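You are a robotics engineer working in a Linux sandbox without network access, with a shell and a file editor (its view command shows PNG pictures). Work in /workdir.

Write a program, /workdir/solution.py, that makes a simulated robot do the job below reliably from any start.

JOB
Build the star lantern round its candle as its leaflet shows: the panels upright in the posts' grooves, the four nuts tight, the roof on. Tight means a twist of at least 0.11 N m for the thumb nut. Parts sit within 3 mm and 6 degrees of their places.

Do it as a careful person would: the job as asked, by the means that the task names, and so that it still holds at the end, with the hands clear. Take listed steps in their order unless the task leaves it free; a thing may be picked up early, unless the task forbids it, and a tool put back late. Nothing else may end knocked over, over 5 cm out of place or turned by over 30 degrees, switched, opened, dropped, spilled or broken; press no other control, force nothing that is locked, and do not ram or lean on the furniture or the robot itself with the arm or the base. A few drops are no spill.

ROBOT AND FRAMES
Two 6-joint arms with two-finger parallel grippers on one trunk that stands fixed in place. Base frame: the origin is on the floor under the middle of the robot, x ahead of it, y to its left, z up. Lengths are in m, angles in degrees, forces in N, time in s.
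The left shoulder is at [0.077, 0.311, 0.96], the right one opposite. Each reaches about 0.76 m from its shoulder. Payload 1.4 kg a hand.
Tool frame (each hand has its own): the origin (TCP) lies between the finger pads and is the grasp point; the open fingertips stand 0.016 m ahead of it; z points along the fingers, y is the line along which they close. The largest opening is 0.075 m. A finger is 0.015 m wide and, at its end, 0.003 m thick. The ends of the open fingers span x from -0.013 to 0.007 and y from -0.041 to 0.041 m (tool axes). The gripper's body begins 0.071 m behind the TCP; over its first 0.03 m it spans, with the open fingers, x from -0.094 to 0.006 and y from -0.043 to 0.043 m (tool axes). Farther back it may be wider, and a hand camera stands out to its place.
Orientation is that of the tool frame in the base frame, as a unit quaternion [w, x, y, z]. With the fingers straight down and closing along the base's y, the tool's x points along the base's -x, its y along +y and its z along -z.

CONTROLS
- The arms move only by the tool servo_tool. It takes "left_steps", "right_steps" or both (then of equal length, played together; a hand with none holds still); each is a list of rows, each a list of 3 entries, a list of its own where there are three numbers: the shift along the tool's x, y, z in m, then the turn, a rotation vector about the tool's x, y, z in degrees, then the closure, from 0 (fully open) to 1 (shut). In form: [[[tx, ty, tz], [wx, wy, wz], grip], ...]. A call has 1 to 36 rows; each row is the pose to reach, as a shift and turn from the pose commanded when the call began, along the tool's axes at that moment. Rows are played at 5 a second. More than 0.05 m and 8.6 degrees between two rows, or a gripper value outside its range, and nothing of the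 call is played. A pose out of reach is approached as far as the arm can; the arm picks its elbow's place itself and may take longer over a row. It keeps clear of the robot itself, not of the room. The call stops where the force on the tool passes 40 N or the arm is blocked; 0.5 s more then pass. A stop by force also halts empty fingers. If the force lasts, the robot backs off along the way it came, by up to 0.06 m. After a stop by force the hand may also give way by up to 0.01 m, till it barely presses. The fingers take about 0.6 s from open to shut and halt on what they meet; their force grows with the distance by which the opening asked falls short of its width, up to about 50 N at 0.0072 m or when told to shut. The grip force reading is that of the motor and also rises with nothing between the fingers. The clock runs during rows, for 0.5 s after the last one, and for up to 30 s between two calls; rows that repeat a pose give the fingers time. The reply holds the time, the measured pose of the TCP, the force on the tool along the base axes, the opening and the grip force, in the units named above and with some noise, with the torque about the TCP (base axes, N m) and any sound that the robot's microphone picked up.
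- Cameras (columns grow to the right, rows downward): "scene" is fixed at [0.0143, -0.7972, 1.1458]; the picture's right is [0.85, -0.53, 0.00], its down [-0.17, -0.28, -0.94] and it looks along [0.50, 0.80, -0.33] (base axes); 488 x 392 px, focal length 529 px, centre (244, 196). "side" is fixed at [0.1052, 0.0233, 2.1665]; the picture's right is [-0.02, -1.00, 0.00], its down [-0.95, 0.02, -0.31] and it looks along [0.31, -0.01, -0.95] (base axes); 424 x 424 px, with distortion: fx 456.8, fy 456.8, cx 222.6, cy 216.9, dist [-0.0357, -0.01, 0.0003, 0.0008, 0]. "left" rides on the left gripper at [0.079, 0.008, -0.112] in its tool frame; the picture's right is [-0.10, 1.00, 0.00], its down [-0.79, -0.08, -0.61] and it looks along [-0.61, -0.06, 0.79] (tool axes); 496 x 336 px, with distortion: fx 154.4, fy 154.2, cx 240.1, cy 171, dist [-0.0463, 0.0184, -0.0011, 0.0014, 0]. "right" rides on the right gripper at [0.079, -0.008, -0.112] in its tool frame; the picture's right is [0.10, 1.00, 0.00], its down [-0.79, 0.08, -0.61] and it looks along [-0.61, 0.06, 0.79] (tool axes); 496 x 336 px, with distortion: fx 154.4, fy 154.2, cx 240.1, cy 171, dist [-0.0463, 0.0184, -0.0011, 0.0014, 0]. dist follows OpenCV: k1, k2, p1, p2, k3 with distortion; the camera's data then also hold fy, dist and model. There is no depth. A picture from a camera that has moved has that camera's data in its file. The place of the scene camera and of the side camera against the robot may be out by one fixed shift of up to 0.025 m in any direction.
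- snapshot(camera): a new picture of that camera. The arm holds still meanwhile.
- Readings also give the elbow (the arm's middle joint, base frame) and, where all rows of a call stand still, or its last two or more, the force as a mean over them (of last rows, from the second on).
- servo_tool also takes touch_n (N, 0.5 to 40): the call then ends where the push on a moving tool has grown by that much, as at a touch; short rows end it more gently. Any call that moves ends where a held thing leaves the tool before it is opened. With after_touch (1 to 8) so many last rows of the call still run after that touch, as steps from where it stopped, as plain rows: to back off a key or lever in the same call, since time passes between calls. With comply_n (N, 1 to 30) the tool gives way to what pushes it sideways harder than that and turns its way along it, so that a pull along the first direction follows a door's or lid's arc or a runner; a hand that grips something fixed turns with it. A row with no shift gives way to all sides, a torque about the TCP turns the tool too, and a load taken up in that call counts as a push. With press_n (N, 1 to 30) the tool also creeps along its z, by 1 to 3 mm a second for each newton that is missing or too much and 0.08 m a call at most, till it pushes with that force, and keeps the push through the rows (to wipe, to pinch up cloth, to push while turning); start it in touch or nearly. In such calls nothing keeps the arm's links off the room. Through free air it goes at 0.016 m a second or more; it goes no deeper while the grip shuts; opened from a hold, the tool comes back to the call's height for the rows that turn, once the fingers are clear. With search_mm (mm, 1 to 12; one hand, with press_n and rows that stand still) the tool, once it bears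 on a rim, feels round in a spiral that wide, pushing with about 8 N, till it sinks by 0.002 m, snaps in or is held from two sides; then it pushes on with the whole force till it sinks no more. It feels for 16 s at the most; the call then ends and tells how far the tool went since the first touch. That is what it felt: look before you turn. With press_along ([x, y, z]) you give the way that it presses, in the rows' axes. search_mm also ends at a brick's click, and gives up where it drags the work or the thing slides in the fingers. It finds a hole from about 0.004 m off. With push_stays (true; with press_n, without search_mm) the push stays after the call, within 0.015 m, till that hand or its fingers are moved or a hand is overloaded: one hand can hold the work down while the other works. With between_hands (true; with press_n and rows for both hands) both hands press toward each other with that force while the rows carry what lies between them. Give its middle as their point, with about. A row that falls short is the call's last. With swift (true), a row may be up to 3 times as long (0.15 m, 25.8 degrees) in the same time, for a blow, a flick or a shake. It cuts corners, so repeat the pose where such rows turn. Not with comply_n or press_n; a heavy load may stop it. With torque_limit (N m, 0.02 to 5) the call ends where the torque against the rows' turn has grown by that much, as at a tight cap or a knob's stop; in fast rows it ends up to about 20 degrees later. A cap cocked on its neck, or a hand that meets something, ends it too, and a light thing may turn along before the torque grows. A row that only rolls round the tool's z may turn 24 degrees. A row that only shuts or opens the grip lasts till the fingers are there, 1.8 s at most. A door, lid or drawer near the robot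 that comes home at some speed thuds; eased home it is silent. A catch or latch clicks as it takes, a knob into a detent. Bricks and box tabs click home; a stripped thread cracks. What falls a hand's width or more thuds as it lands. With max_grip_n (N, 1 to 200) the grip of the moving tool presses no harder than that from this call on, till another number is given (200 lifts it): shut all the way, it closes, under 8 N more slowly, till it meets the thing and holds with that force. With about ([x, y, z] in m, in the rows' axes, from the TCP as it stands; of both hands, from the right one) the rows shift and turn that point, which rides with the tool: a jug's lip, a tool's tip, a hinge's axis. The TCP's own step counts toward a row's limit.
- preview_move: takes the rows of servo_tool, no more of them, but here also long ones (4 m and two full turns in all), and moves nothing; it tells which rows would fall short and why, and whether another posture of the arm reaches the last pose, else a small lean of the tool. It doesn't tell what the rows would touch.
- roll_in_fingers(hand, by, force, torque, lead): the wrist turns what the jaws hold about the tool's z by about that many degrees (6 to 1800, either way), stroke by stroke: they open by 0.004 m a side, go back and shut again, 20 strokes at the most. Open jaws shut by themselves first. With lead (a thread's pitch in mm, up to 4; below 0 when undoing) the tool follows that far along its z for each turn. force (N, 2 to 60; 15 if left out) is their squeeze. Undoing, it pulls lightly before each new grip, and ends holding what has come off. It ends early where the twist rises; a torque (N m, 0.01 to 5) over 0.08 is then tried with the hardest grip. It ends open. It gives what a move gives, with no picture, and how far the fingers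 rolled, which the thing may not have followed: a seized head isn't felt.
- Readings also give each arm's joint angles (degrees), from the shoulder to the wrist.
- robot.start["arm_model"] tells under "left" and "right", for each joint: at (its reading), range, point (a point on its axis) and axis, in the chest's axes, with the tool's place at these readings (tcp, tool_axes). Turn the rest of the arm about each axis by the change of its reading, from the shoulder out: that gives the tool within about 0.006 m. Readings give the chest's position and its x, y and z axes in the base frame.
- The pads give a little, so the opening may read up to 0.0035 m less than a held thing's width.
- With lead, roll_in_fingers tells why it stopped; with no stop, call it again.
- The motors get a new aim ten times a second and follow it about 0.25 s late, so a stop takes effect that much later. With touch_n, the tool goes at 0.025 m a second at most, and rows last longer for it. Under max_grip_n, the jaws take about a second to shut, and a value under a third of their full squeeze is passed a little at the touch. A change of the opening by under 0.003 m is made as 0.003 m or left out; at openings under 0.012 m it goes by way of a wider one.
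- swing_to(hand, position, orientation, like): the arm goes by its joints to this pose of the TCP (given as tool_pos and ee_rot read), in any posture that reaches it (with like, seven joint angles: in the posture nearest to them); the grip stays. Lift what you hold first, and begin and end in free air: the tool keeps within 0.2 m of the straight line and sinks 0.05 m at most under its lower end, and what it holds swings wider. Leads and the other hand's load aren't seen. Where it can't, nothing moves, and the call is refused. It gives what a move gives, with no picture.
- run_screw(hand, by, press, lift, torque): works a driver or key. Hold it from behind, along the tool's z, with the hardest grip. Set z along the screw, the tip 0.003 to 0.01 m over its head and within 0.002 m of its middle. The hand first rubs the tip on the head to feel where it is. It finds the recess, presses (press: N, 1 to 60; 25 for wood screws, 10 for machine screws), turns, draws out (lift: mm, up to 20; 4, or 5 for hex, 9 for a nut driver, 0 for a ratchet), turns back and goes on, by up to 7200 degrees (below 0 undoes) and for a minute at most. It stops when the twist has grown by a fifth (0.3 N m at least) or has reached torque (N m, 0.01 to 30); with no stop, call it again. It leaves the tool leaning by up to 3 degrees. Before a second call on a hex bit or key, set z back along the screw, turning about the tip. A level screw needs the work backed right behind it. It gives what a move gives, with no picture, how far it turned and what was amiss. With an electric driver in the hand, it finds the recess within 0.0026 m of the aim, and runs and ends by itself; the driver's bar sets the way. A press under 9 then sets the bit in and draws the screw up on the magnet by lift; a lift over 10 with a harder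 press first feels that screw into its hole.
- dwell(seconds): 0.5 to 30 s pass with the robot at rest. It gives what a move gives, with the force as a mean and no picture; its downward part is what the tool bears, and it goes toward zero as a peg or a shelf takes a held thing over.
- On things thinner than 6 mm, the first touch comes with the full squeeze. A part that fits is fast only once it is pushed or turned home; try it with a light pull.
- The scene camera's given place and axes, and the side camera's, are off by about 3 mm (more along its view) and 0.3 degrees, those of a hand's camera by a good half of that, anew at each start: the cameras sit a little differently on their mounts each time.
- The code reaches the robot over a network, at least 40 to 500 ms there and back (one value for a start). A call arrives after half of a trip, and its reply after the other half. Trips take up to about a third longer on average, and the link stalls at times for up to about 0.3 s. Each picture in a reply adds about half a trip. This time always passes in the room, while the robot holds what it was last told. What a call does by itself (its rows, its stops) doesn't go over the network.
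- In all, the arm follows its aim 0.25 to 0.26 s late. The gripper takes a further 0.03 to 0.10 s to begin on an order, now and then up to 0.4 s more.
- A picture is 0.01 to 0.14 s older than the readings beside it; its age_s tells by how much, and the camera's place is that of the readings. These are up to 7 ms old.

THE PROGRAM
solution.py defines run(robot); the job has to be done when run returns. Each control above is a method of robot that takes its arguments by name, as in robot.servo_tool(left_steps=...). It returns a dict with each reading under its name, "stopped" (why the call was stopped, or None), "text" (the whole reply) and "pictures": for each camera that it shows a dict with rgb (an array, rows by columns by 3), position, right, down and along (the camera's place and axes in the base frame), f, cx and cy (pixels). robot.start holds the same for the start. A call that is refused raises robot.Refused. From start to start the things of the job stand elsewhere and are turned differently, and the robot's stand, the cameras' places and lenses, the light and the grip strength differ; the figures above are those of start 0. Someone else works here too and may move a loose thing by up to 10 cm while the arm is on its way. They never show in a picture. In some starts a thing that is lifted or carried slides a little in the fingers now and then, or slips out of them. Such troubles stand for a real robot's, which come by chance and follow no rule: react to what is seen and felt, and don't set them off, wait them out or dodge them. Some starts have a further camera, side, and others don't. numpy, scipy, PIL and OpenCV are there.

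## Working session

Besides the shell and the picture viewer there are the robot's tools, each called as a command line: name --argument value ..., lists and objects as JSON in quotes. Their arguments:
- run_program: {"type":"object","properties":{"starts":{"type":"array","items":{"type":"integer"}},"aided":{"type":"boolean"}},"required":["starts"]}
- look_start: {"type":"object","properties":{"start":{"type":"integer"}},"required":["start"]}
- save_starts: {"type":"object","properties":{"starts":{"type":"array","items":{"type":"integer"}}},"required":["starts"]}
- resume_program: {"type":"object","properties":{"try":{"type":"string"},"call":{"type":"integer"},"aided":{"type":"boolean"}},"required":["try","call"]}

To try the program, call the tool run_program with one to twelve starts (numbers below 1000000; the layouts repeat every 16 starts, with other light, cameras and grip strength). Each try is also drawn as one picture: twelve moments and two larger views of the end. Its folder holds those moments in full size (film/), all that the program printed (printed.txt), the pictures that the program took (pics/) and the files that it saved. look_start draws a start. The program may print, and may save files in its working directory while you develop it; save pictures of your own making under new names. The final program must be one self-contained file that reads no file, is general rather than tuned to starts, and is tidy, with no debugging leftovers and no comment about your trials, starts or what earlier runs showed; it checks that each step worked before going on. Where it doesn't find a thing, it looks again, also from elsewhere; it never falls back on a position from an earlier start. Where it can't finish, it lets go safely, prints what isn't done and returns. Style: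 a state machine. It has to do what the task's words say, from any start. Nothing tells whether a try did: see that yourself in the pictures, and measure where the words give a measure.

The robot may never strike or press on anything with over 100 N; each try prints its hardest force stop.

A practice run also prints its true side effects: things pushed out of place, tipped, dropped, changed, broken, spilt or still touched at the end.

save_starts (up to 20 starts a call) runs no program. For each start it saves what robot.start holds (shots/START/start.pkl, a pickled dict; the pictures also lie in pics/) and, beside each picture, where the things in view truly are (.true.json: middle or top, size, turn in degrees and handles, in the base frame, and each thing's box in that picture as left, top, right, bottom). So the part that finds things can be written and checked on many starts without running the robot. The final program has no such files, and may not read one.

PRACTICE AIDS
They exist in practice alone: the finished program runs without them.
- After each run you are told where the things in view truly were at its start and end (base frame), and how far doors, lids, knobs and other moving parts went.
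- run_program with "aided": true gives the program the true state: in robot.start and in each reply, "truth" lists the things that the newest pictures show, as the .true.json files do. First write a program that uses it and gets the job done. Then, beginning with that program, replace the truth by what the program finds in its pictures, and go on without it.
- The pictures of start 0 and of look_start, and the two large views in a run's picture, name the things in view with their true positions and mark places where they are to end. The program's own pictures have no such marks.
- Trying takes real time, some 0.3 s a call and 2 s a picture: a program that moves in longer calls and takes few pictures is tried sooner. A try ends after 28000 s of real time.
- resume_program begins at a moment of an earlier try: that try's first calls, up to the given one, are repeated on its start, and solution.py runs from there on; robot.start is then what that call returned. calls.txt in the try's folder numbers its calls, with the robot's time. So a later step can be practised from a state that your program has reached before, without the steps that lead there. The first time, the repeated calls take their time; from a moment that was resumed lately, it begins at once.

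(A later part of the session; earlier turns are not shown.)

```bash
cd /workdir; cat src/i_rig.py; cat exp/r2.py; echo ------; cat exp/r3.py; echo -----; cat exp/dev.py
```

```text
# ---------------------------------------------------------------- moving and looking

# A fading shake of the joints frees them of their friction, so that they come to rest on their aim.
SHAKE = np.array([0.5, 0.6, -0.6, 0.5, 0.3, 0.45]) * DEG
FADE = np.r_[np.linspace(1.4, 0.3, 14), 0]
FULL, GENTLE, UPRIGHT, STILL = np.array([[1] * 6, [0.55, 0.8, 0.8, 0.8, 0.7, 0.8], [0, 0.8, 0.8, 0.8, 0, 0], [0] * 6])
LASTING = np.array([0, 1, 1, 1, 1, 1])


class Stopped(Trouble):
    """The robot ended a motion before its last row."""


class FellShort(Trouble):
    """The arm could not take a pose."""


class Rig:
    """The robot's controls, in terms of true poses. It keeps the world up to date."""

    def __init__(self, robot, world):
        self.robot, self.world = robot, world

    def note(self, reply):
        for arm in self.world.arms:
            arm.read(reply)
        return reply

    def play(self, arm, qs, **options):
        """Commands the postures one by one, allowing for the droop under a load."""
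        for first in range(0, len(qs), 36):
            aims = [link_frames(arm.shoulder, q + arm.droop)[-1] for q in qs[first:first + 36]]
            steps = [inv(arm.aim) @ T for T in aims]
            rows = [[D[:3, 3].tolist(), (rot_log(D[:3, :3]) / DEG).tolist(), arm.closure] for D in steps]
            reply = self.note(self.robot.servo_tool(**{arm.name + "_steps": rows}, **options))
            arm.aim = aims[-1]
            if reply["stopped"] or any("reach" in key for key in reply):
                arm.aim, arm.adrift = read_pose(reply, arm.name), True
                raise Stopped(reply["stopped"]) if reply["stopped"] else FellShort(f"the {arm.name} arm fell short")
            if arm.width and not arm.holds:
                raise Trouble(f"the {arm.name} hand is empty")
        return reply

    def steady(self, arm):
        """After a stop, the pose that the arm is told to keep is not known exactly. This sets it anew."""
        if arm.adrift:
            x, y, z, w = Rotation.from_matrix(arm.aim[:3, :3]).as_quat()
            with contextlib.suppress(self.robot.Refused):
                reply = self.robot.swing_to(hand=arm.name, position=arm.aim[:3, 3].tolist(),
                                            orientation=[w, x, y, z], like=list(arm.joints))
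                arm.adrift = bool(self.note(reply)["stopped"])

    @staticmethod
    def commanded(arm):
        return joint_angles(arm.shoulder, arm.aim) - arm.droop

    def aimed(self, arm):
        """The true pose that the tool is told to take."""
        return arm.tool(self.commanded(arm) + arm.errors[PLAY] * LASTING)

    @staticmethod
    def posture(arm, T):
        q = joint_angles(nudged(arm.shoulder, arm.errors[SHOULDER]), T, arm.errors[LINKS])
        if np.isnan(q).any():
            raise Trouble("out of reach")
        return q - arm.bends(q) - arm.errors[PLAY] * LASTING

    @staticmethod
    def glide(arm, a, b):
        """Postures from one to another that start and end softly."""
        poses = [link_frames(arm.shoulder, q)[-1] for q in np.linspace(a, b, 9)]
        steps = np.array([offset(A, B) for A, B in zip(poses, poses[1:])])
        longest = max(np.linalg.norm(steps[:, :3], axis=1).max() / 0.045, np.linalg.norm(steps[:, 3:], axis=1).max() / 0.14)
        u = np.linspace(0, 1, int(12 * longest * (1.3 if arm.width else 1)) + 3)[1:, None]
        return list(a + u * u * (3 - 2 * u) * (b - a))

    def travel(self, arm, q, margin=MARGIN):
        """Takes a free way to a posture, and tells whether there was one."""
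        self.steady(arm)
        if swept(q, self.commanded(arm)) < MM:
            return True
        way = Space(self.world, arm).route(arm.q, q, margin)
        if way is not None:
            self.world.moved(arm)
            self.play(arm, [row for a, b in zip([self.commanded(arm)] + way, way) for row in self.glide(arm, a, b) + [b]])
        return way is not None

    def line(self, arm, T, shake=STILL, step=5 * MM, fade=True, **options):
        """Goes straight to a pose, shaking the joints by the given shares on the way and at its end."""
        now = self.aimed(arm)
        d = offset(now, T)
        count = int(max(norm(d[:3]), 0.1 * norm(d[3:])) / step) + 1
        qs = [self.posture(arm, nudged(now, d * k / count)) for k in range(1, count + 1)]
        sizes = np.r_[np.ones(max(count - 4, 0)), FADE] if fade and shake.any() else np.r_[np.ones(count), 0]
        qs += qs[-1:] * (len(sizes) - count)
        self.world.moved(arm, np.exp(-swept(qs[-1], arm.q) / 0.15) * np.r_[0.95 * (shake is UPRIGHT), [0.97] * 5])
        self.play(arm, qs + np.outer(sizes * (-1) ** np.arange(len(sizes)), shake * SHAKE), **options)

    def withdraw(self, arm, way):
        """Moves the tool by a shift, or by as much of it as is in reach."""
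        for share in (1, 0.7, 0.4, 0.2):
            T = shifted(arm.tool(), share * way)
            if not np.isnan(arm.solve(T)[0]):
                return self.line(arm, T, GENTLE, 6 * MM, fade=False)

    def stir(self, arm, T, radius, depth):
        """Comes to a pose where a part bears on a rim, feels round in circles and twists, and goes on down by depth."""
        now, k = self.aimed(arm), np.arange(1, 29)
        size = np.interp(k, (1, 5, 13, 21, 28), (0, 0.5, 1, 1, 0))[:, None]
        circles = size * radius * np.c_[np.cos(k * 0.9), np.sin(k * 0.9), np.zeros((len(k), 3)), 22 * np.sin(k * 0.62)]
        bearing = np.interp(k, (0, 4, 20, 25), (0, 0.5 * MM, min(4 * MM, depth), 0))
        way = np.minimum(k / 4, 1)[:, None] * offset(now, T) + circles
        way[:, :3] += np.outer(bearing, arm.downward()) - np.outer(np.interp(k, (20, 25), (0, depth)), UP)
        self.world.moved(arm, 0.97 * LASTING)
        shake = 0.8 * np.minimum(2 * size, 1) * (-1) ** k[:, None] * GENTLE * SHAKE
        self.play(arm, [self.posture(arm, nudged(now, d)) for d in way] + shake)

    def turn(self, arm, path, start, end, step, **options):
        """Follows a path of poses, given by an angle, with a soft start and end."""
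        u = np.linspace(0, 1, int(1.5 * abs(end - start) / step) + 3)[1:]
        qs = [self.posture(arm, path(angle)) for angle in start + u * u * (3 - 2 * u) * (end - start)]
        sizes = np.r_[np.ones(len(qs) - 1), 0.7, 0.45, 0.25, 0]
        self.world.moved(arm)
        self.play(arm, qs + qs[-1:] * 3 + np.outer(sizes * (-1) ** np.arange(len(sizes)), GENTLE * SHAKE),
                  swift=True, **options)

    def twist(self, arm, T):
        """Eases the tool to a pose, and tells the torque about the upright that then bears on it."""
        q = self.posture(arm, T)
        self.world.moved(arm, 0.97 * LASTING)
        reply = self.play(arm, q + np.outer([-0.6, 0.5, -0.4, 0.3, -0.2, 0, 0, 0, 0], GENTLE * SHAKE))
        return reply[arm.name + "_moment"][2]

    def weigh(self, arm, shake, trust):
        """Takes a share of what the joints fall short after a shake in free air as their droop."""
        droop = arm.droop + trust * (self.commanded(arm) - arm.q) * (shake > 0)
        arm.droop = np.clip(droop, -1.8 * DEG, 1.8 * DEG)

    def fingers(self, arm, opening):
        arm.closure, arm.width = 1 - opening / 0.075, 0.0
        self.play(arm, [self.commanded(arm)])

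    def grip(self, arm, force):
        arm.closure, arm.width = 1.0, 0.0
        self.play(arm, [self.commanded(arm)] * 2, max_grip_n=force)
        arm.width = max(arm.opening, 0.1 * MM)

    def snap(self, arm):
        return self.world.view(self.robot.snapshot(camera=arm.name)["pictures"][arm.name], arm)

    def look(self, *arms):
        views = [self.snap(arm) for arm in arms]
        self.world.observe(views)
        return views
_seats=seats;ALLOW={}
def seats(world,kind): return [g for g in _seats(world,kind) if g.seat in ALLOW.get(kind,range(4))]
def _say(job,tag):
    arm=job.move.arm;r=job.rig.robot.last;lag=offset(arm.aim,read_pose(r,arm.name))*_sc
    print(f'     {tag}#{job.rig.robot.n} stop={r["stopped"]} M{_f(r[arm.name+"_moment"],2)} F{_f(r[arm.name+"_contact_force"],0)} roll{np.degrees(arm.q[5]):.1f} lag{_f(lag)} gap{arm.opening*1e3:.1f} grip{r[arm.name+"_grip_force"]}')
def _round(job):
    global merit
    f=merit;merit=lambda *a:(lambda m:(m[0],m[1]+.5,m[2]))(f(*a))
    try: return job.come_round_nut()
    finally: merit=f
def lab(job):
    rig,move=job.rig,job.move;arm=move.arm;R=rig.robot;mode=job.modes.pop(0) if job.modes else 'own';stops=0;H=[]
    for stroke in range(26 if mode!='rif' else 7):
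        path,first,last=_round(job);H.append(job.height());print(f'  {mode} stroke {stroke} h={job.height()*1e3:.2f} range {np.degrees(first):.0f} {np.degrees(last):.0f}')
        if stops>=2 or (len(H)>9 and H[-9]-H[-1]<.4*MM) or H[-1]<-NUT_TRAVEL-4*MM: break
        if mode=='rif':
            rig.turn(arm,path,first,max(first,(first+last)/2-30*DEG),22*DEG)
            try: r=rig.note(R.roll_in_fingers(hand=arm.name,by=900,force=15,torque=0.16,lead=0.7));print('     TEXT',r['text'].replace('\n',' | ')[:900]);print('     keys',[k for k in r if k not in R.start]);stops+=bool(r['stopped'])
            except R.Refused as e: print('REFUSED',e);mode='own';continue
            arm.aim,arm.adrift=read_pose(r,arm.name),True;job.world.moved(arm);_say(job,'rif');rig.steady(arm);_say(job,'steady');rig.fingers(arm,move.parting)
        else:
            rig.grip(arm,12);_say(job,'grip')
            try: rig.turn(arm,path,first,last,14*DEG,torque_limit=0.08)
            except Stopped: stops+=1;print('     TEXT',R.last['text'].replace('\n',' | ')[:500])
            _say(job,'turn');job.open_hand()
    if mode!='rif':
        path,first,last=_round(job);rig.grip(arm,200);_say(job,'hard');a=first
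        try:
            if mode=='lim':
                for lim in (.12,.18):
                    try: rig.play(arm,[rig.posture(arm,path(a+k*2.5*DEG)) for k in range(1,37)],torque_limit=lim)
                    except Stopped: print('     TEXT',R.last['text'].replace('\n',' | ')[:500])
                    _say(job,f'lim{lim}');rig.note(R.dwell(seconds=1));_say(job,'dwell');rig.look(arm);job.open_hand();path,a,last=_round(job);rig.grip(arm,200);_say(job,'hard')
            else:
                for k in range(22):
                    rig.play(arm,[rig.posture(arm,path(a+min(i,3)*DEG)) for i in range(1,7)]);a+=3*DEG;_say(job,f'fine{k}')
                    if k%4==3: job.world.loosen(job.world.base,spread(3,3,0,0));rig.look(arm)
                    if abs(R.last[arm.name+'_moment'][2])>.6: break
        except Stopped as e: print('stopped',e)
        job.open_hand();_round(job)
    job.thing.done=True
    return 'release'
Job.screw=lab
PLANS={44:('A',['own','rif']),40:('A',['rif','own']),34:('A',['own']),
       32:('B',['own','rif']),39:('B',['rif','lim']),43:('B',['lim','rif']),45:('B',['rif','own']),47:('B',['own','lim']),
       41:('C',[]),38:('C',[]),35:('C',[]),37:('C',[])}
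def run(robot):
    robot,job,state=begin(robot);group,job.modes=PLANS[_START];n=len(job.modes);t0=_time.time();print(_START,group,job.modes)
    global STEPS
    if group=='A': STEPS=('nut','cup','candle','post','panel','frame','roof')
    if group=='B': ALLOW.update(post=(0,2),nut=(0,2))
    def until(j,s):
        w=j.world
        if s=='choose':
            def of(k): return [t for t in w.things if t.kind==k]
            def skip(k,keep):
                if sum(t.done and t.seat is not None for t in of(k))>=keep:
                    for t in of(k): t.done=True
            skip('nut',n)
            if group=='A': skip('frame',0);skip('roof',0);skip('panel',0);skip('post',1)
            else:
                if _START not in(35,): skip('cup',0)
                skip('candle',0)
                if group=='B': skip('post',2);skip('panel',0)
        return _time.time()-t0>5400 and s in('choose','recover')
    drive(robot,job,state,until)
------
def run(robot):
    robot,job,state=begin(robot);t0=_time.time();drive(robot,job,state,lambda j,s:_time.time()-t0>17000)
-----


import os as _os, traceback as _tb
_sc=np.array([1e3]*3+[57.3]*3)
_KIND={'lantern base':'base','candle cup':'cup','battery candle':'candle','grooved post':'post','star panel':'panel','top frame':'frame','lantern roof':'roof','thumb nut':'nut'}
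_J=[None];_merit=merit
_START=int(_os.getcwd().split('start')[-1].split('_')[0].split('/')[0]) if 'start' in _os.getcwd() else -1
_pr=print
def print(*a):
    import sys
    e=sys.exc_info()[1]
    _pr(*a,*(['CRASH',_tb.format_exc()[-900:]] if e is not None and not isinstance(e,Trouble) else []))
def _f(a,d=1): return '['+' '.join(f'{x:.{d}f}' for x in np.ravel(a))+']'
def _wrap(cls,name,after):
    f=getattr(cls,name)
    def g(self,*a,**k):
        r=f(self,*a,**k);after(self,r,*a,**k);return r
    setattr(cls,name,g)
_poses=open('poses.pkl','wb')
def _true(robot,t):
    L=[x for x in robot.last.get('truth') or [] if _KIND.get(x['name'])==t.kind]
    if not L: return ''
    x=min(L,key=lambda x:norm(x['centre']-t.middle))
    return f' T:{t.kind}{_f(np.array(x["centre"])*1e3,0)} yaw{x["yaw"]} tilt{x["tilt"]} z{x["foot_top_z"]}' if norm(x['centre']-t.middle)<.04 else f' T:{t.kind}?'
def _looked(rig,views,*arms):
    j=_J[0];t=j.thing;w=j.world;o=f'   look#{rig.robot.n} {"".join(a.name[0] for a in arms)}'
    if t is not None and t.known:
        m=j.move
        if m and m.thing is t and m.goal.carrier.known:
            if t.carrier is m.arm: o+=' goal'+_f(offset(m.goal.T,t.T)*_sc)+' in'+_f(offset(inv(m.held),t.local)*_sc)+f' gap{m.arm.opening*1e3:.1f}'
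            elif j.state=='take': o+=' grasp'+_f(offset(np.eye(4),inv(t.T@m.taken)@m.arm.tool())*_sc)
            else: o+=' goal'+_f(offset(m.goal.T,t.T)*_sc)
        o+=' m'+_f(_merit(views,t.shape,t.T,w.screens(t))[1:],2)+(f' v{_f(t.votes)}' if t.kind=='post' and j.state in('take','align') else '')+_true(rig.robot,t)
        if j.state in('screw','tighten') and w.base.known: o+=f' base{_f(w.base.T[:2,3]*1e3)} {np.degrees(yaw_of(w.base.T)):.1f}'
    print(o)
    for k,v in enumerate(views):
        _pickle.dump((rig.robot.n-len(views)+k+1,v.arm.name,v.T,[(x.kind,x.T) for x in w.things if x.known],[(a.frames(),a.opening) for a in w.arms],j.state,w.things.index(t) if t else None,[x.known for x in w.things]),_poses);_poses.flush()
_wrap(Rig,'look',_looked)
def drive(robot,job,state,until=lambda j,s:False):
    _J[0]=job;t0=_time.time();last=None
    while state and not until(job,state):
        job.state=state
        if state in('choose','take','carry','align','insert','release','tighten','mount','recover'):
            job.calls=robot.n;save((job,state),f's{robot.n:04d}.pkl')
        t=job.thing;o=f'#{robot.n} t={robot.last["t"]:.0f} r={_time.time()-t0:.0f} cpu={_time.process_time():.0f} {state} {t.kind if t else ""}';last=state
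        if state=='take':
            m=job.move;P=t.T@m.taken;Q=m.goal.T@m.held
            o+=f' {m.arm.name} seat={m.goal.seat} at{_f(t.middle*1e3,0)} tilt{np.degrees(tilt_of(t.T)):.0f} yaw{np.degrees(yaw_of(t.local)):.0f} tool {np.degrees(np.arccos(min(-P[2,2],1))):.0f}/{np.degrees(np.arccos(min(-Q[2,2],1))):.0f} slant{np.degrees(norm(offset(m.taken,m.held)[3:])):.0f} open{m.opening*1e3:.0f} stop{m.stop*1e3:.0f} c{m.cost:.0f}{"L"*m.lenient}'
        if state in('screw','tighten'): o+=f' {job.move.arm.name} turned{np.degrees(job.move.turned):.0f}'
        if state=='plan' and t.kind=='post': o+=' v'+_f(t.votes)
        if state=='carry': o+=f' seat={job.move.goal.seat}'
        print(o)
        try: state=job.step(state)
        except Exception: print('CRASH',_tb.format_exc()[-1200:]);break
    job.calls=robot.n;save((job,state),f's{robot.n:04d}.pkl');print('end',robot.n,state)
def begin(robot):
    robot=Tap(robot)
    if robot.start['t']<0.01: return robot,Job(robot),'orient'
    run,call=open('/workdir/resume.txt').read().split()
    job,state=restore(f'/workdir/runs/{run}/s{int(call):04d}.pkl',robot);robot.n=int(call);open('first.txt','w').write(call)
    return robot,job,state
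def _moved(rig,r,arm,T,*a,**k):
    j=_J[0]
    if j.state in('insert','lift') and j.move.thing.carrier is arm: print(f'   move#{rig.robot.n} {_f([x*1e3 if np.ndim(x)==0 else x[0] for x in a[:1]])} {_f(offset(j.move.goal.T,j.move.thing.T)[:3]*1e3)} aim{_f(offset(rig.aimed(arm),arm.tool())[:3]*1e3)} F{_f(rig.robot.last[arm.name+"_contact_force"],0)}')
_wrap(Rig,'line',_moved);_wrap(Rig,'stir',_moved)
def _say(rig,tag,arm):
    r=rig.robot.last;lag=offset(arm.aim,read_pose(r,arm.name))*_sc
    print(f'     {tag}#{rig.robot.n} stop={r["stopped"]} M{_f(r[arm.name+"_moment"],2)} F{_f(r[arm.name+"_contact_force"],0)} roll{np.degrees(arm.q[5]):.1f} lag{_f(lag)} gap{arm.opening*1e3:.1f}')
_wrap(Rig,'twist',lambda rig,r,arm,T:_say(rig,'twist',arm))
_oh=Job.open_hand
def _open_hand(job,opening):
    if job.state=='screw': _say(job.rig,'turn',job.move.arm)
    _oh(job,opening)
Job.open_hand=_open_hand
_fo=World.follow
def _follow(w,thing,views,dev):
    A=thing.T@pose(thing.shape.centre);r=_fo(w,thing,views,dev);d=offset(A,thing.T@pose(thing.shape.centre))*_sc
    if norm(d)>1e-6 or (dev is not SLIDE and r.edges<.3): print(f'   follow {thing.kind} {_f(d)} m{_f(r,2)}')
    return r
World.follow=_follow
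```

```bash
cd /workdir; cat src/c_arm.py; cat tools/nuts.py
```

```text
# ---------------------------------------------------------------- arms

UPPER_ARM, FOREARM_SPAN, WRIST_SPAN = 0.264, np.array([-0.06, 0.0, 0.245]), 0.074
TCP = np.array([0.044, 0.0, 0.1664])
LIMITS = np.array([[-140, 140], [-80, 115], [24, 168], [-85.5, 85.5], [-84, 84], [-115, 115]]) * DEG
JOINT_AXES = (2, 1, 1, 1, 0, 2)

# An arm's errors: joint offsets, sag per N m, the shoulder's place, two link lengths,
# the camera's mount, and the play that the last motion has left in the joints.
OFFSETS, SAG, SHOULDER, LINKS, MOUNT, PLAY = (
    slice(0, 6), slice(6, 10), slice(10, 16), slice(16, 18), slice(18, 24), slice(24, 30))
PLAY_SPREAD = np.array([0.16, 0.06, 0.06, 0.09, 0.1, 0.1]) * DEG
USUAL_ERRORS = np.r_[np.zeros(6), 0.05, 0, 0.4, 1.25, np.zeros(4), -0.7, np.zeros(15)] * DEG
ERROR_SPREAD = np.r_[np.array([1.6, 0.9, 0.9, 2.5, 2.5, 3.5, 0.04, 0.08, 0.2, 0.2]) * DEG, [6 * MM] * 3,
                     [0.7 * DEG] * 3, [0.9 * MM] * 2, [2 * MM] * 3, [0.25 * DEG] * 3, PLAY_SPREAD]


def link_frames(shoulder, q, stretch=(0.0, 0.0)):
    """The frames of the six joints and of the tool. The joints: swing, shoulder, elbow, pitch, side, roll."""
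    spans = ((0, 0, 0), (0.02, 0, 0), (0, 0, UPPER_ARM + stretch[0]), FOREARM_SPAN + stretch[1] * UP,
             (0, 0, WRIST_SPAN), (0, 0, 0))
    frames, T = [], shoulder
    for span, axis, angle in zip(spans, JOINT_AXES, q):
        T = T @ pose(span, (rot_x, rot_y, rot_z)[axis](angle))
        frames.append(T)
    return frames + [T @ pose(TCP)]


def joint_angles(shoulder, T, stretch=(0.0, 0.0)):
    """The joint angles for one tool pose or a stack of them; NaN out of reach."""
    T = inv(shoulder) @ T
    R = T[..., :3, :3]
    wrist = T[..., :3, 3] - R @ TCP
    swing = np.arctan2(wrist[..., 1], wrist[..., 0])
    c, s = np.cos(swing)[..., None], np.sin(swing)[..., None]
    ahead, across = c * R[..., 0, :] + s * R[..., 1, :], c * R[..., 1, :] - s * R[..., 0, :]
    pitch = np.arctan2(ahead[..., 2], R[..., 2, 2]) % (2 * np.pi)
    u = np.hypot(wrist[..., 0], wrist[..., 1]) - 0.02 - WRIST_SPAN * np.sin(pitch)
    v = wrist[..., 2] - WRIST_SPAN * np.cos(pitch)
    span = FOREARM_SPAN + stretch[1] * UP
    upper, fore, crook = UPPER_ARM + stretch[0], norm(span), np.arctan2(-span[0], span[2])
    bend = (u * u + v * v - upper ** 2 - fore ** 2) / (2 * upper * fore)
    bend = np.arccos(np.where(np.abs(bend) <= 1, bend, np.nan))
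    lean = np.arctan2(u, v) - np.arctan2(fore * np.sin(bend), upper + fore * np.cos(bend))
    return np.stack([swing, lean, bend + crook, pitch - lean - bend - crook,
                     -np.arcsin(np.clip(across[..., 2], -1, 1)), np.arctan2(across[..., 0], across[..., 1])], -1)


def gravity_torques(q):
    """What the arm's weight puts on the shoulder, elbow, pitch and side joints, in N m."""
    a1, a2, a3, side = q[..., 1], q[..., 1] + q[..., 2], q[..., 1:4].sum(-1), q[..., 4]
    pitch = (0.98 + 0.53 * np.cos(side)) * np.sin(a3)
    elbow = pitch + 17.7 * (0.245 * np.sin(a2) - 0.06 * np.cos(a2))
    return np.stack([elbow + 7.4 * np.sin(a1), elbow, pitch, 0.53 * np.cos(a3) * np.sin(side)], -1)


def twists(T):
    """The matrix that turns a nudge of pose T into a twist about the world's origin."""
    J = np.eye(6)
    J[:3, 3:] = skew(T[:3, 3])
    return J


def spun(R):
    return np.kron(np.eye(2), R)


def read_pose(reply, hand):
    w, x, y, z = reply[hand + "_ee_rot"]
    return pose(reply[hand + "_tool_pos"], Rotation.from_quat([x, y, z, w]).as_matrix())


def camera_pose(picture):
    U, _, V = np.linalg.svd(np.c_[picture["right"], picture["down"], picture["along"]])
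    return pose(picture["position"], U @ V)


class Arm:
    """What is known of one arm: its readings, and the errors between them and its true pose."""

    def __init__(self, name, start, first):
        self.name, self.side = name, 1 if name == "left" else -1
        self.shoulder = pose((0.06, 0.3 * self.side, 0.96))
        self.states = slice(first, first + len(ERROR_SPREAD))
        self.errors = USUAL_ERRORS.copy()
        self.aim = read_pose(start, name)
        self.mount = inv(self.aim) @ camera_pose(start["pictures"][name])
        self.closure, self.width, self.droop, self.adrift = 0.0, 0.0, np.zeros(6), True
        self.mat_colours = []
        self.read(start)

    def read(self, reply):
        self.q = joint_angles(self.shoulder, read_pose(reply, self.name))
        self.opening, self.joints = reply[self.name + "_finger_gap"], reply[self.name + "_joint angles"]

    @property
    def holds(self):
        """Whether the fingers still stand on what they took."""
        return self.width > 0 and self.opening > max(0.4 * self.width, self.width - 5 * MM)

    def bends(self, q):
        more = np.zeros(np.shape(q))
        more[..., 1:5] = gravity_torques(q) * self.errors[SAG]
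        return self.errors[OFFSETS] + more

    def frames(self, q=None):
        """The true frames at the readings q, or as the arm stands."""
        q, play = (self.q, self.errors[PLAY]) if q is None else (q, 0)
        return link_frames(nudged(self.shoulder, self.errors[SHOULDER]), q + self.bends(q) + play,
                           self.errors[LINKS])

    def tool(self, q=None):
        return self.frames(q)[-1]

    def eye(self):
        """The camera's true pose in the tool's frame."""
        return nudged(self.mount, self.errors[MOUNT])

    def downward(self):
        """The way to command the tool beyond what it rests on, so that the soft joints press straight down."""
        return -UP - 0.28 * rot_z(self.q[0])[:, 0]

    def solve(self, T):
        """The readings at which the tool truly stands at T; NaN where it cannot."""
        q = joint_angles(nudged(self.shoulder, self.errors[SHOULDER]), T, self.errors[LINKS])
        q = q - self.bends(q)
        return np.where(((q > LIMITS[:, 0]) & (q < LIMITS[:, 1])).all(-1, keepdims=True), q, np.nan)

    def slopes(self, camera=False):
        """The twist of the tool, or of its camera, for a change of each error."""
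        frames = self.frames()
        J = np.zeros((6, len(ERROR_SPREAD)))
        for i, (T, axis) in enumerate(zip(frames, JOINT_AXES)):
            J[:, i] = np.r_[np.cross(T[:3, 3], T[:3, axis]), T[:3, axis]]
        J[:, SAG] = J[:, 1:5] * gravity_torques(self.q)
        J[:, SHOULDER] = twists(frames[0])
        J[:3, LINKS] = np.c_[frames[1][:3, 2], frames[2][:3, 2]]
        J[:, PLAY] = J[:, OFFSETS]
        if camera:
            J[:, MOUNT] = twists(frames[-1] @ self.eye()) @ spun(frames[-1][:3, :3])
        return J

    def bodies(self, q=None, opening=None):
        """The posed shapes of the hand, its camera, the wrist and the forearm."""
        frames = self.frames(q)
        hand = gripper_shape(round((self.opening if opening is None else opening) / MM))
        return [(hand, frames[6]), (CAMERA, frames[6]), (WRIST, frames[3]), (FOREARM, frames[2])]


def tool_pose(place, heading, tilt, roll=0.0):
    """Fingers down, leaning by tilt towards heading, then rolled about their own axis."""
    return pose(place, rot_z(heading) @ rot_y(np.pi - tilt) @ rot_z(roll))
# nuts.py run... : one line per nut
import sys,re
for run in sys.argv[1:]:
    print('==',run);o=[];st=''
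    for l in open(f'/workdir/runs/{run}/out.txt'):
        if l[0]=='#':
            p=l.split();st=p[4]
            if st=='mount': o.append('\n'+p[0])
            if st=='screw': o.append('S'+(p[6][0] if o and '#' in o[-1] else ''))
            if st=='tighten': o.append(f'|T{p[7][6:]}')
        elif 'look#' in l and st in('screw','tighten'):
            m=re.search(r'T:nut\[(\S+) (\S+) (\S+)\] yaw(\S+) tilt(\d+) z\[0.(\d+)',l);b=re.search(r'base\[(\S+) (\S+)\] (\S+)',l)
            last=(f"{(m[6]+'0')[1:3]}/{float(m[4]):.0f}" if m else '?')
            if o[-1][0] in 'S|' and ':' not in o[-1]: o[-1]+=':'+last+(f'b{float(b[3]):.0f}' if o[-1][0]=='|' and b else '')
        elif re.match(r'\s+twist#',l):
            m=re.search(r'M\[\S+ \S+ (\S+)\].*gap(\S+)',l)
            o.append((f'g{m[2]} ' if o[-1][0]=='|' else '')+str(round(float(m[1])*100)))
        elif re.match(r'\s+turn#',l):
            m=re.search(r'row (\d+).*?(torque|left the|force)',l);g=re.search(r'gap(\S+)',l)
            if m: o[-1]+=f'!{m[2][0]}{m[1]}'
            if abs(float(g[1])-16.3)>.7: o[-1]+=f'g{g[1]}'
        elif l.startswith('setback') and st in('screw','tighten','mount'): o.append('<'+l[11:60].strip()+'>')
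    print(*o)
```

```bash
cd /workdir; ls runs | tr '\n' ' '; cat resume.txt; cat exp/pk.py exp/tap.py; diff -r src_018 src_019 | head -150
```

```text
002_start2 003_start2 004_start18 004_start2 005_start18 006_start16 006_start17 006_start19 006_start20 006_start21 006_start22 006_start23 006_start24 006_start25 006_start26 006_start27 006_start34 007_start16 007_start19 007_start27 008_start19 008_start27 009_start19 010_start16 010_start25 011_start16 011_start25 012_start25 013_start25 014_start32 014_start34 014_start35 014_start37 014_start38 014_start39 014_start40 014_start41 014_start43 014_start44 014_start45 014_start47 015_start11 016_start48 016_start49 016_start50 016_start51 016_start52 016_start53 016_start56 016_start57 016_start58 016_start59 016_start62 016_start63 017_start64 017_start65 017_start68 017_start70 017_start71 017_start72 017_start73 017_start74 017_start75 017_start76 017_start77 017_start78 018_start80 018_start82 018_start83 018_start84 018_start85 018_start86 018_start87 018_start89 018_start92 018_start93 018_start94 018_start95 019_start101 019_start103 019_start104 019_start106 019_start107 019_start109 019_start110 019_start111 019_start96 019_start97 019_start98 019_start99 012_start25 349


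import pickle as _pickle, io as _io
class _P(_pickle.Pickler):
    def persistent_id(s,o):
        g=globals()
        if isinstance(o,type) and g.get(o.__name__) is o and not o.__module__.startswith(('scipy','numpy')): return ('c',o.__name__)
        if isinstance(o,Shape):
            for k,v in SHAPES.items():
                if v is o: return ('s',k)
            for k,v in g.items():
                if v is o: return ('c',k)
        if type(o).__name__=='Tap': return ('r',0)
    def reducer_override(s,o):
        if type(o).__name__=='View':
            return (type(o).__new__,(type(o),),{k:v for k,v in o.__dict__.items() if k not in('image','chances','screens')}) if 0 else (_view,({k:v for k,v in o.__dict__.items() if k not in('image','chances','screens')},))
        return NotImplemented
class _view:
    def __new__(c,d):
        v=View.__new__(View);v.__dict__.update(d);v.image=v.rgb.astype(np.float32);c=log_colours(v.rgb);v.chances=tone_chances(c-mat_colour(c));v.screens=[];return v
class _U(_pickle.Unpickler):
    robot=None
    def persistent_load(s,p): return {'c':lambda:globals()[p[1]],'s':lambda:SHAPES[p[1]],'r':lambda:s.robot}[p[0]]()
def save(o,f): _P(open(f,'wb'),4).dump(o)
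def restore(f,robot=None):
    u=_U(open(f,'rb'));u.robot=robot;return u.load()


import pickle as _pickle, builtins as _b, time as _time
class Tap:
    def __init__(s,robot):
        s._r=robot; s.start=robot.start; s.Refused=robot.Refused; s._f=open('log.pkl','wb'); s.n=0
        _pickle.dump(dict(robot.start),s._f); s.last=dict(robot.start); s.truth=robot.start.get('truth')
    def __getattr__(s,name):
        def f(**k):
            r=getattr(s._r,name)(**k); s.n+=1; s.last.update(r)
            _pickle.dump((name,k,dict(r)),s._f); s._f.flush(); return r
        return f
_out=open('out.txt','w')
def print(*a): _b.print(*a,file=_out,flush=True)
np.set_printoptions(precision=3,suppress=True,linewidth=170)
diff -r src_018/a_geo.py src_019/a_geo.py
103d102
< 
diff -r src_018/d_view.py src_019/d_view.py
310a311,322
> 
> 
> def star_turn(views, T, screens):
>     """The quarter turns about its face by which a panel's pose is off, going by the five points of its star."""
>     angles, wave = np.arange(40) * np.pi / 20, 0
>     for view in views:
>         face = np.full(40, np.copysign(2.5, (view.eye - T[:3, 3]) @ T[:3, 1]))
>         points = apply(T, np.c_[15 * np.sin(angles), face, 40 + 15 * np.cos(angles)] * MM)
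>         uv, good = view.project(points)
>         red, _, blue = pixels(view.image, uv).T
>         wave += (good & in_sight(view.eye, points, view.screens + screens)) * np.sign(red - blue) @ np.exp(5j * angles)
>     return round(np.angle(wave) / (np.pi / 2)) if abs(wave) > 10 else 0
diff -r src_018/e_world.py src_019/e_world.py
5a6,7
> # The doubt about a part that has just been found: flat on its ground, nearly so, or leaning.
> FLAT, LOOSE, ANYHOW = spread(3, 8, 0.05, 0.05), spread(3, 8, 0.3, 4), spread(3, 8, 3, 8)
263a266,272
> 
>     def read_star(self, panel, views):
>         """Turns a fallen panel about its face till its star suits the views."""
>         quarters, middle = star_turn(views, panel.T, self.screens(panel)), pose(panel.shape.centre)
>         if quarters:
>             self.put(panel, panel.T @ middle @ pose(R=rot_y(quarters * np.pi / 2)) @ inv(middle), ANYHOW / 2)
>             self.observe(views, 8)
diff -r src_018/f_find.py src_019/f_find.py
57d56
< FLAT, LOOSE, ANYHOW = spread(3, 8, 0.05, 0.05), spread(3, 8, 0.3, 4), spread(3, 8, 3, 8)
diff -r src_018/g_space.py src_019/g_space.py
59c59
<         needs = np.minimum(np.minimum(first + grown, last + grown[::-1]), margin)
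---
>         needs = np.minimum(np.minimum(first + grown, last + grown[::-1]), margin) - 1e-6
73c73
<                 if gap < min(before, 0.01) or not self.free(way[-1], q, before, gap, margin):
---
>                 if gap < min(before, 0.01) - 1e-6 or not self.free(way[-1], q, before, gap, margin):
diff -r src_018/h_plan.py src_019/h_plan.py
109c109,110
<         return [Grooves(world.base, posts[k], posts[(k + 1) % 4], turn) for k in range(4) if k not in taken for turn in turns]
---
>         return [Grooves(world.base, posts[k], posts[(k + 1) % 4], turn)
>                 for k in range(4) if k not in taken for turn in turns]
170c171,172
<     cost = (np.maximum(spans(world, spots)[world.arms.index(arm)] - 0.4, 0) / 0.05) ** 2 + np.maximum(1 - room / (0.06 if rest[2, 2] > 0.99 else 0.13), 0) ** 2 * 6
---
>     cost = (np.maximum(spans(world, spots)[world.arms.index(arm)] - 0.4, 0) / 0.05) ** 2
>     cost += np.maximum(1 - room / (0.06 if rest[2, 2] > 0.99 else 0.13), 0) ** 2 * 6
diff -r src_018/j_job.py src_019/j_job.py
14,15c14,15
< # The twist to read off a tight nut, in N m. The reading holds the joints' friction too, so this leaves room for it.
< TIGHT = 0.26
---
> # The twist to read off a tight nut, in N m, once or as a mean. These leave room for the joints' friction.
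> TIGHT, STEADY_TIGHT = 0.26, 0.2
17a18
> ASIDES = (-5, 20, 40, 60, 80)
19c20
< # How a part may creep or slide between the pads, and how it may be pushed about where it lies.
---
> # How a part may creep or slide between the pads.
62,63c63,64
<     def park(self, arm, busy=(), asides=(-5, 20, 40, 60, 80)):
<         """Takes an arm up and back; and aside, as far as it takes to keep clear of the posed shapes in busy."""
---
>     def go_back(self, arm, busy=(), asides=ASIDES):
>         """Takes an arm up and back, and as far aside as it takes to keep clear of the posed shapes in busy."""
69,70c70,78
<                     return
<         raise Trouble(f"the {arm.name} arm finds no way back")
---
>                     return True
>         return False
> 
>     def park(self, arm, busy=(), asides=ASIDES):
>         """Sends an arm back. If it finds no way, the other one goes first."""
>         if not self.go_back(arm, busy, asides):
>             self.go_back(self.world.other(arm))
>             if not self.go_back(arm, busy, asides):
>                 raise Trouble(f"the {arm.name} arm finds no way back")
274a283,284
>         if thing.kind == "panel":
>             world.read_star(thing, views)
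427c437,440
<         """Brings the free hand's camera to the mouth of the seat. Returns the arms that see it."""
---
>         """Brings the free hand's camera to the mouth of the seat. Returns the arms that see it.
> 
>         It shuns the side of the holding hand's own camera, and those from which a panel shows only its edge.
>         """
433,434c446,449
<         own = (self.holding(goal.entry) @ move.arm.eye())[:3, 3]
<         return [move.arm] + [other] * self.gaze(other, points, [own], busy, 0.14 + 0.01 * self.setbacks[move.thing])
---
>         shunned = [(self.holding(goal.entry) @ move.arm.eye())[:3, 3]]
>         if move.thing.kind == "panel":
>             shunned += list(apply(goal.T, np.array([(-0.14, 0, 0.19), (0.14, 0, 0.19)])))
>         return [move.arm] + [other] * self.gaze(other, points, shunned, busy, 0.14 + 0.01 * self.setbacks[move.thing])
653c668
<         roll, depth, twists = first, 16 * MM, [0.0] * 3
---
>         roll, depth, twists, tight = first, 16 * MM, [0.0] * 3, False
655c670
<         while twists[-1] < TIGHT and roll < min(first + (100 if max(twists[-3:]) > 0.1 else 55) * DEG, last):
---
>         while roll < min(first + (100 if max(twists[-3:]) > 0.1 else 55) * DEG, last):
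659c674,676
<             if np.mean(twists[-6:]) > 0.2:
---
>             tight = tight or twists[-1] >= TIGHT or np.mean(twists[-4:]) >= STEADY_TIGHT
>             gives_way = twists[-1] < 0.14
>             if twists[-1] >= TIGHT or tight and (gives_way or np.mean(twists[-6:]) > STEADY_TIGHT):
662c679,680
<         if twists[-1] < TIGHT and np.convolve(twists, np.ones(4) / 4).max() < 0.2:
---
>         self.trace_spin(roll - first)
>         if not tight:
668a687
>         print(f"a nut is tight: {max(twists):.2f} N m")
671a691,700
> 
>     def trace_spin(self, most):
>         """The lantern may have spun round with the nut, by up to so much. Finds out how far."""
>         world, base, axis = self.world, self.world.base, self.move.goal.T[:3, 3]
>         views, shape, screens = [self.rig.snap(self.move.arm)], world.figure(base), world.screens(*world.riders(base))
>         poses = [refine(views, shape, pose(axis, rot_z(-spin)) @ shifted(base.T, -axis), screens, PUSH, REACHES[1:])
>                  for spin in np.arange(0, most + 3 * DEG, 6 * DEG)]
>         base.local = inv(base.parent()) @ max(poses, key=lambda T: merit(views, shape, T, screens).total)
>         world.loosen(base, spread(2, 2, 0, 0))
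>         world.observe(views, 3)
```

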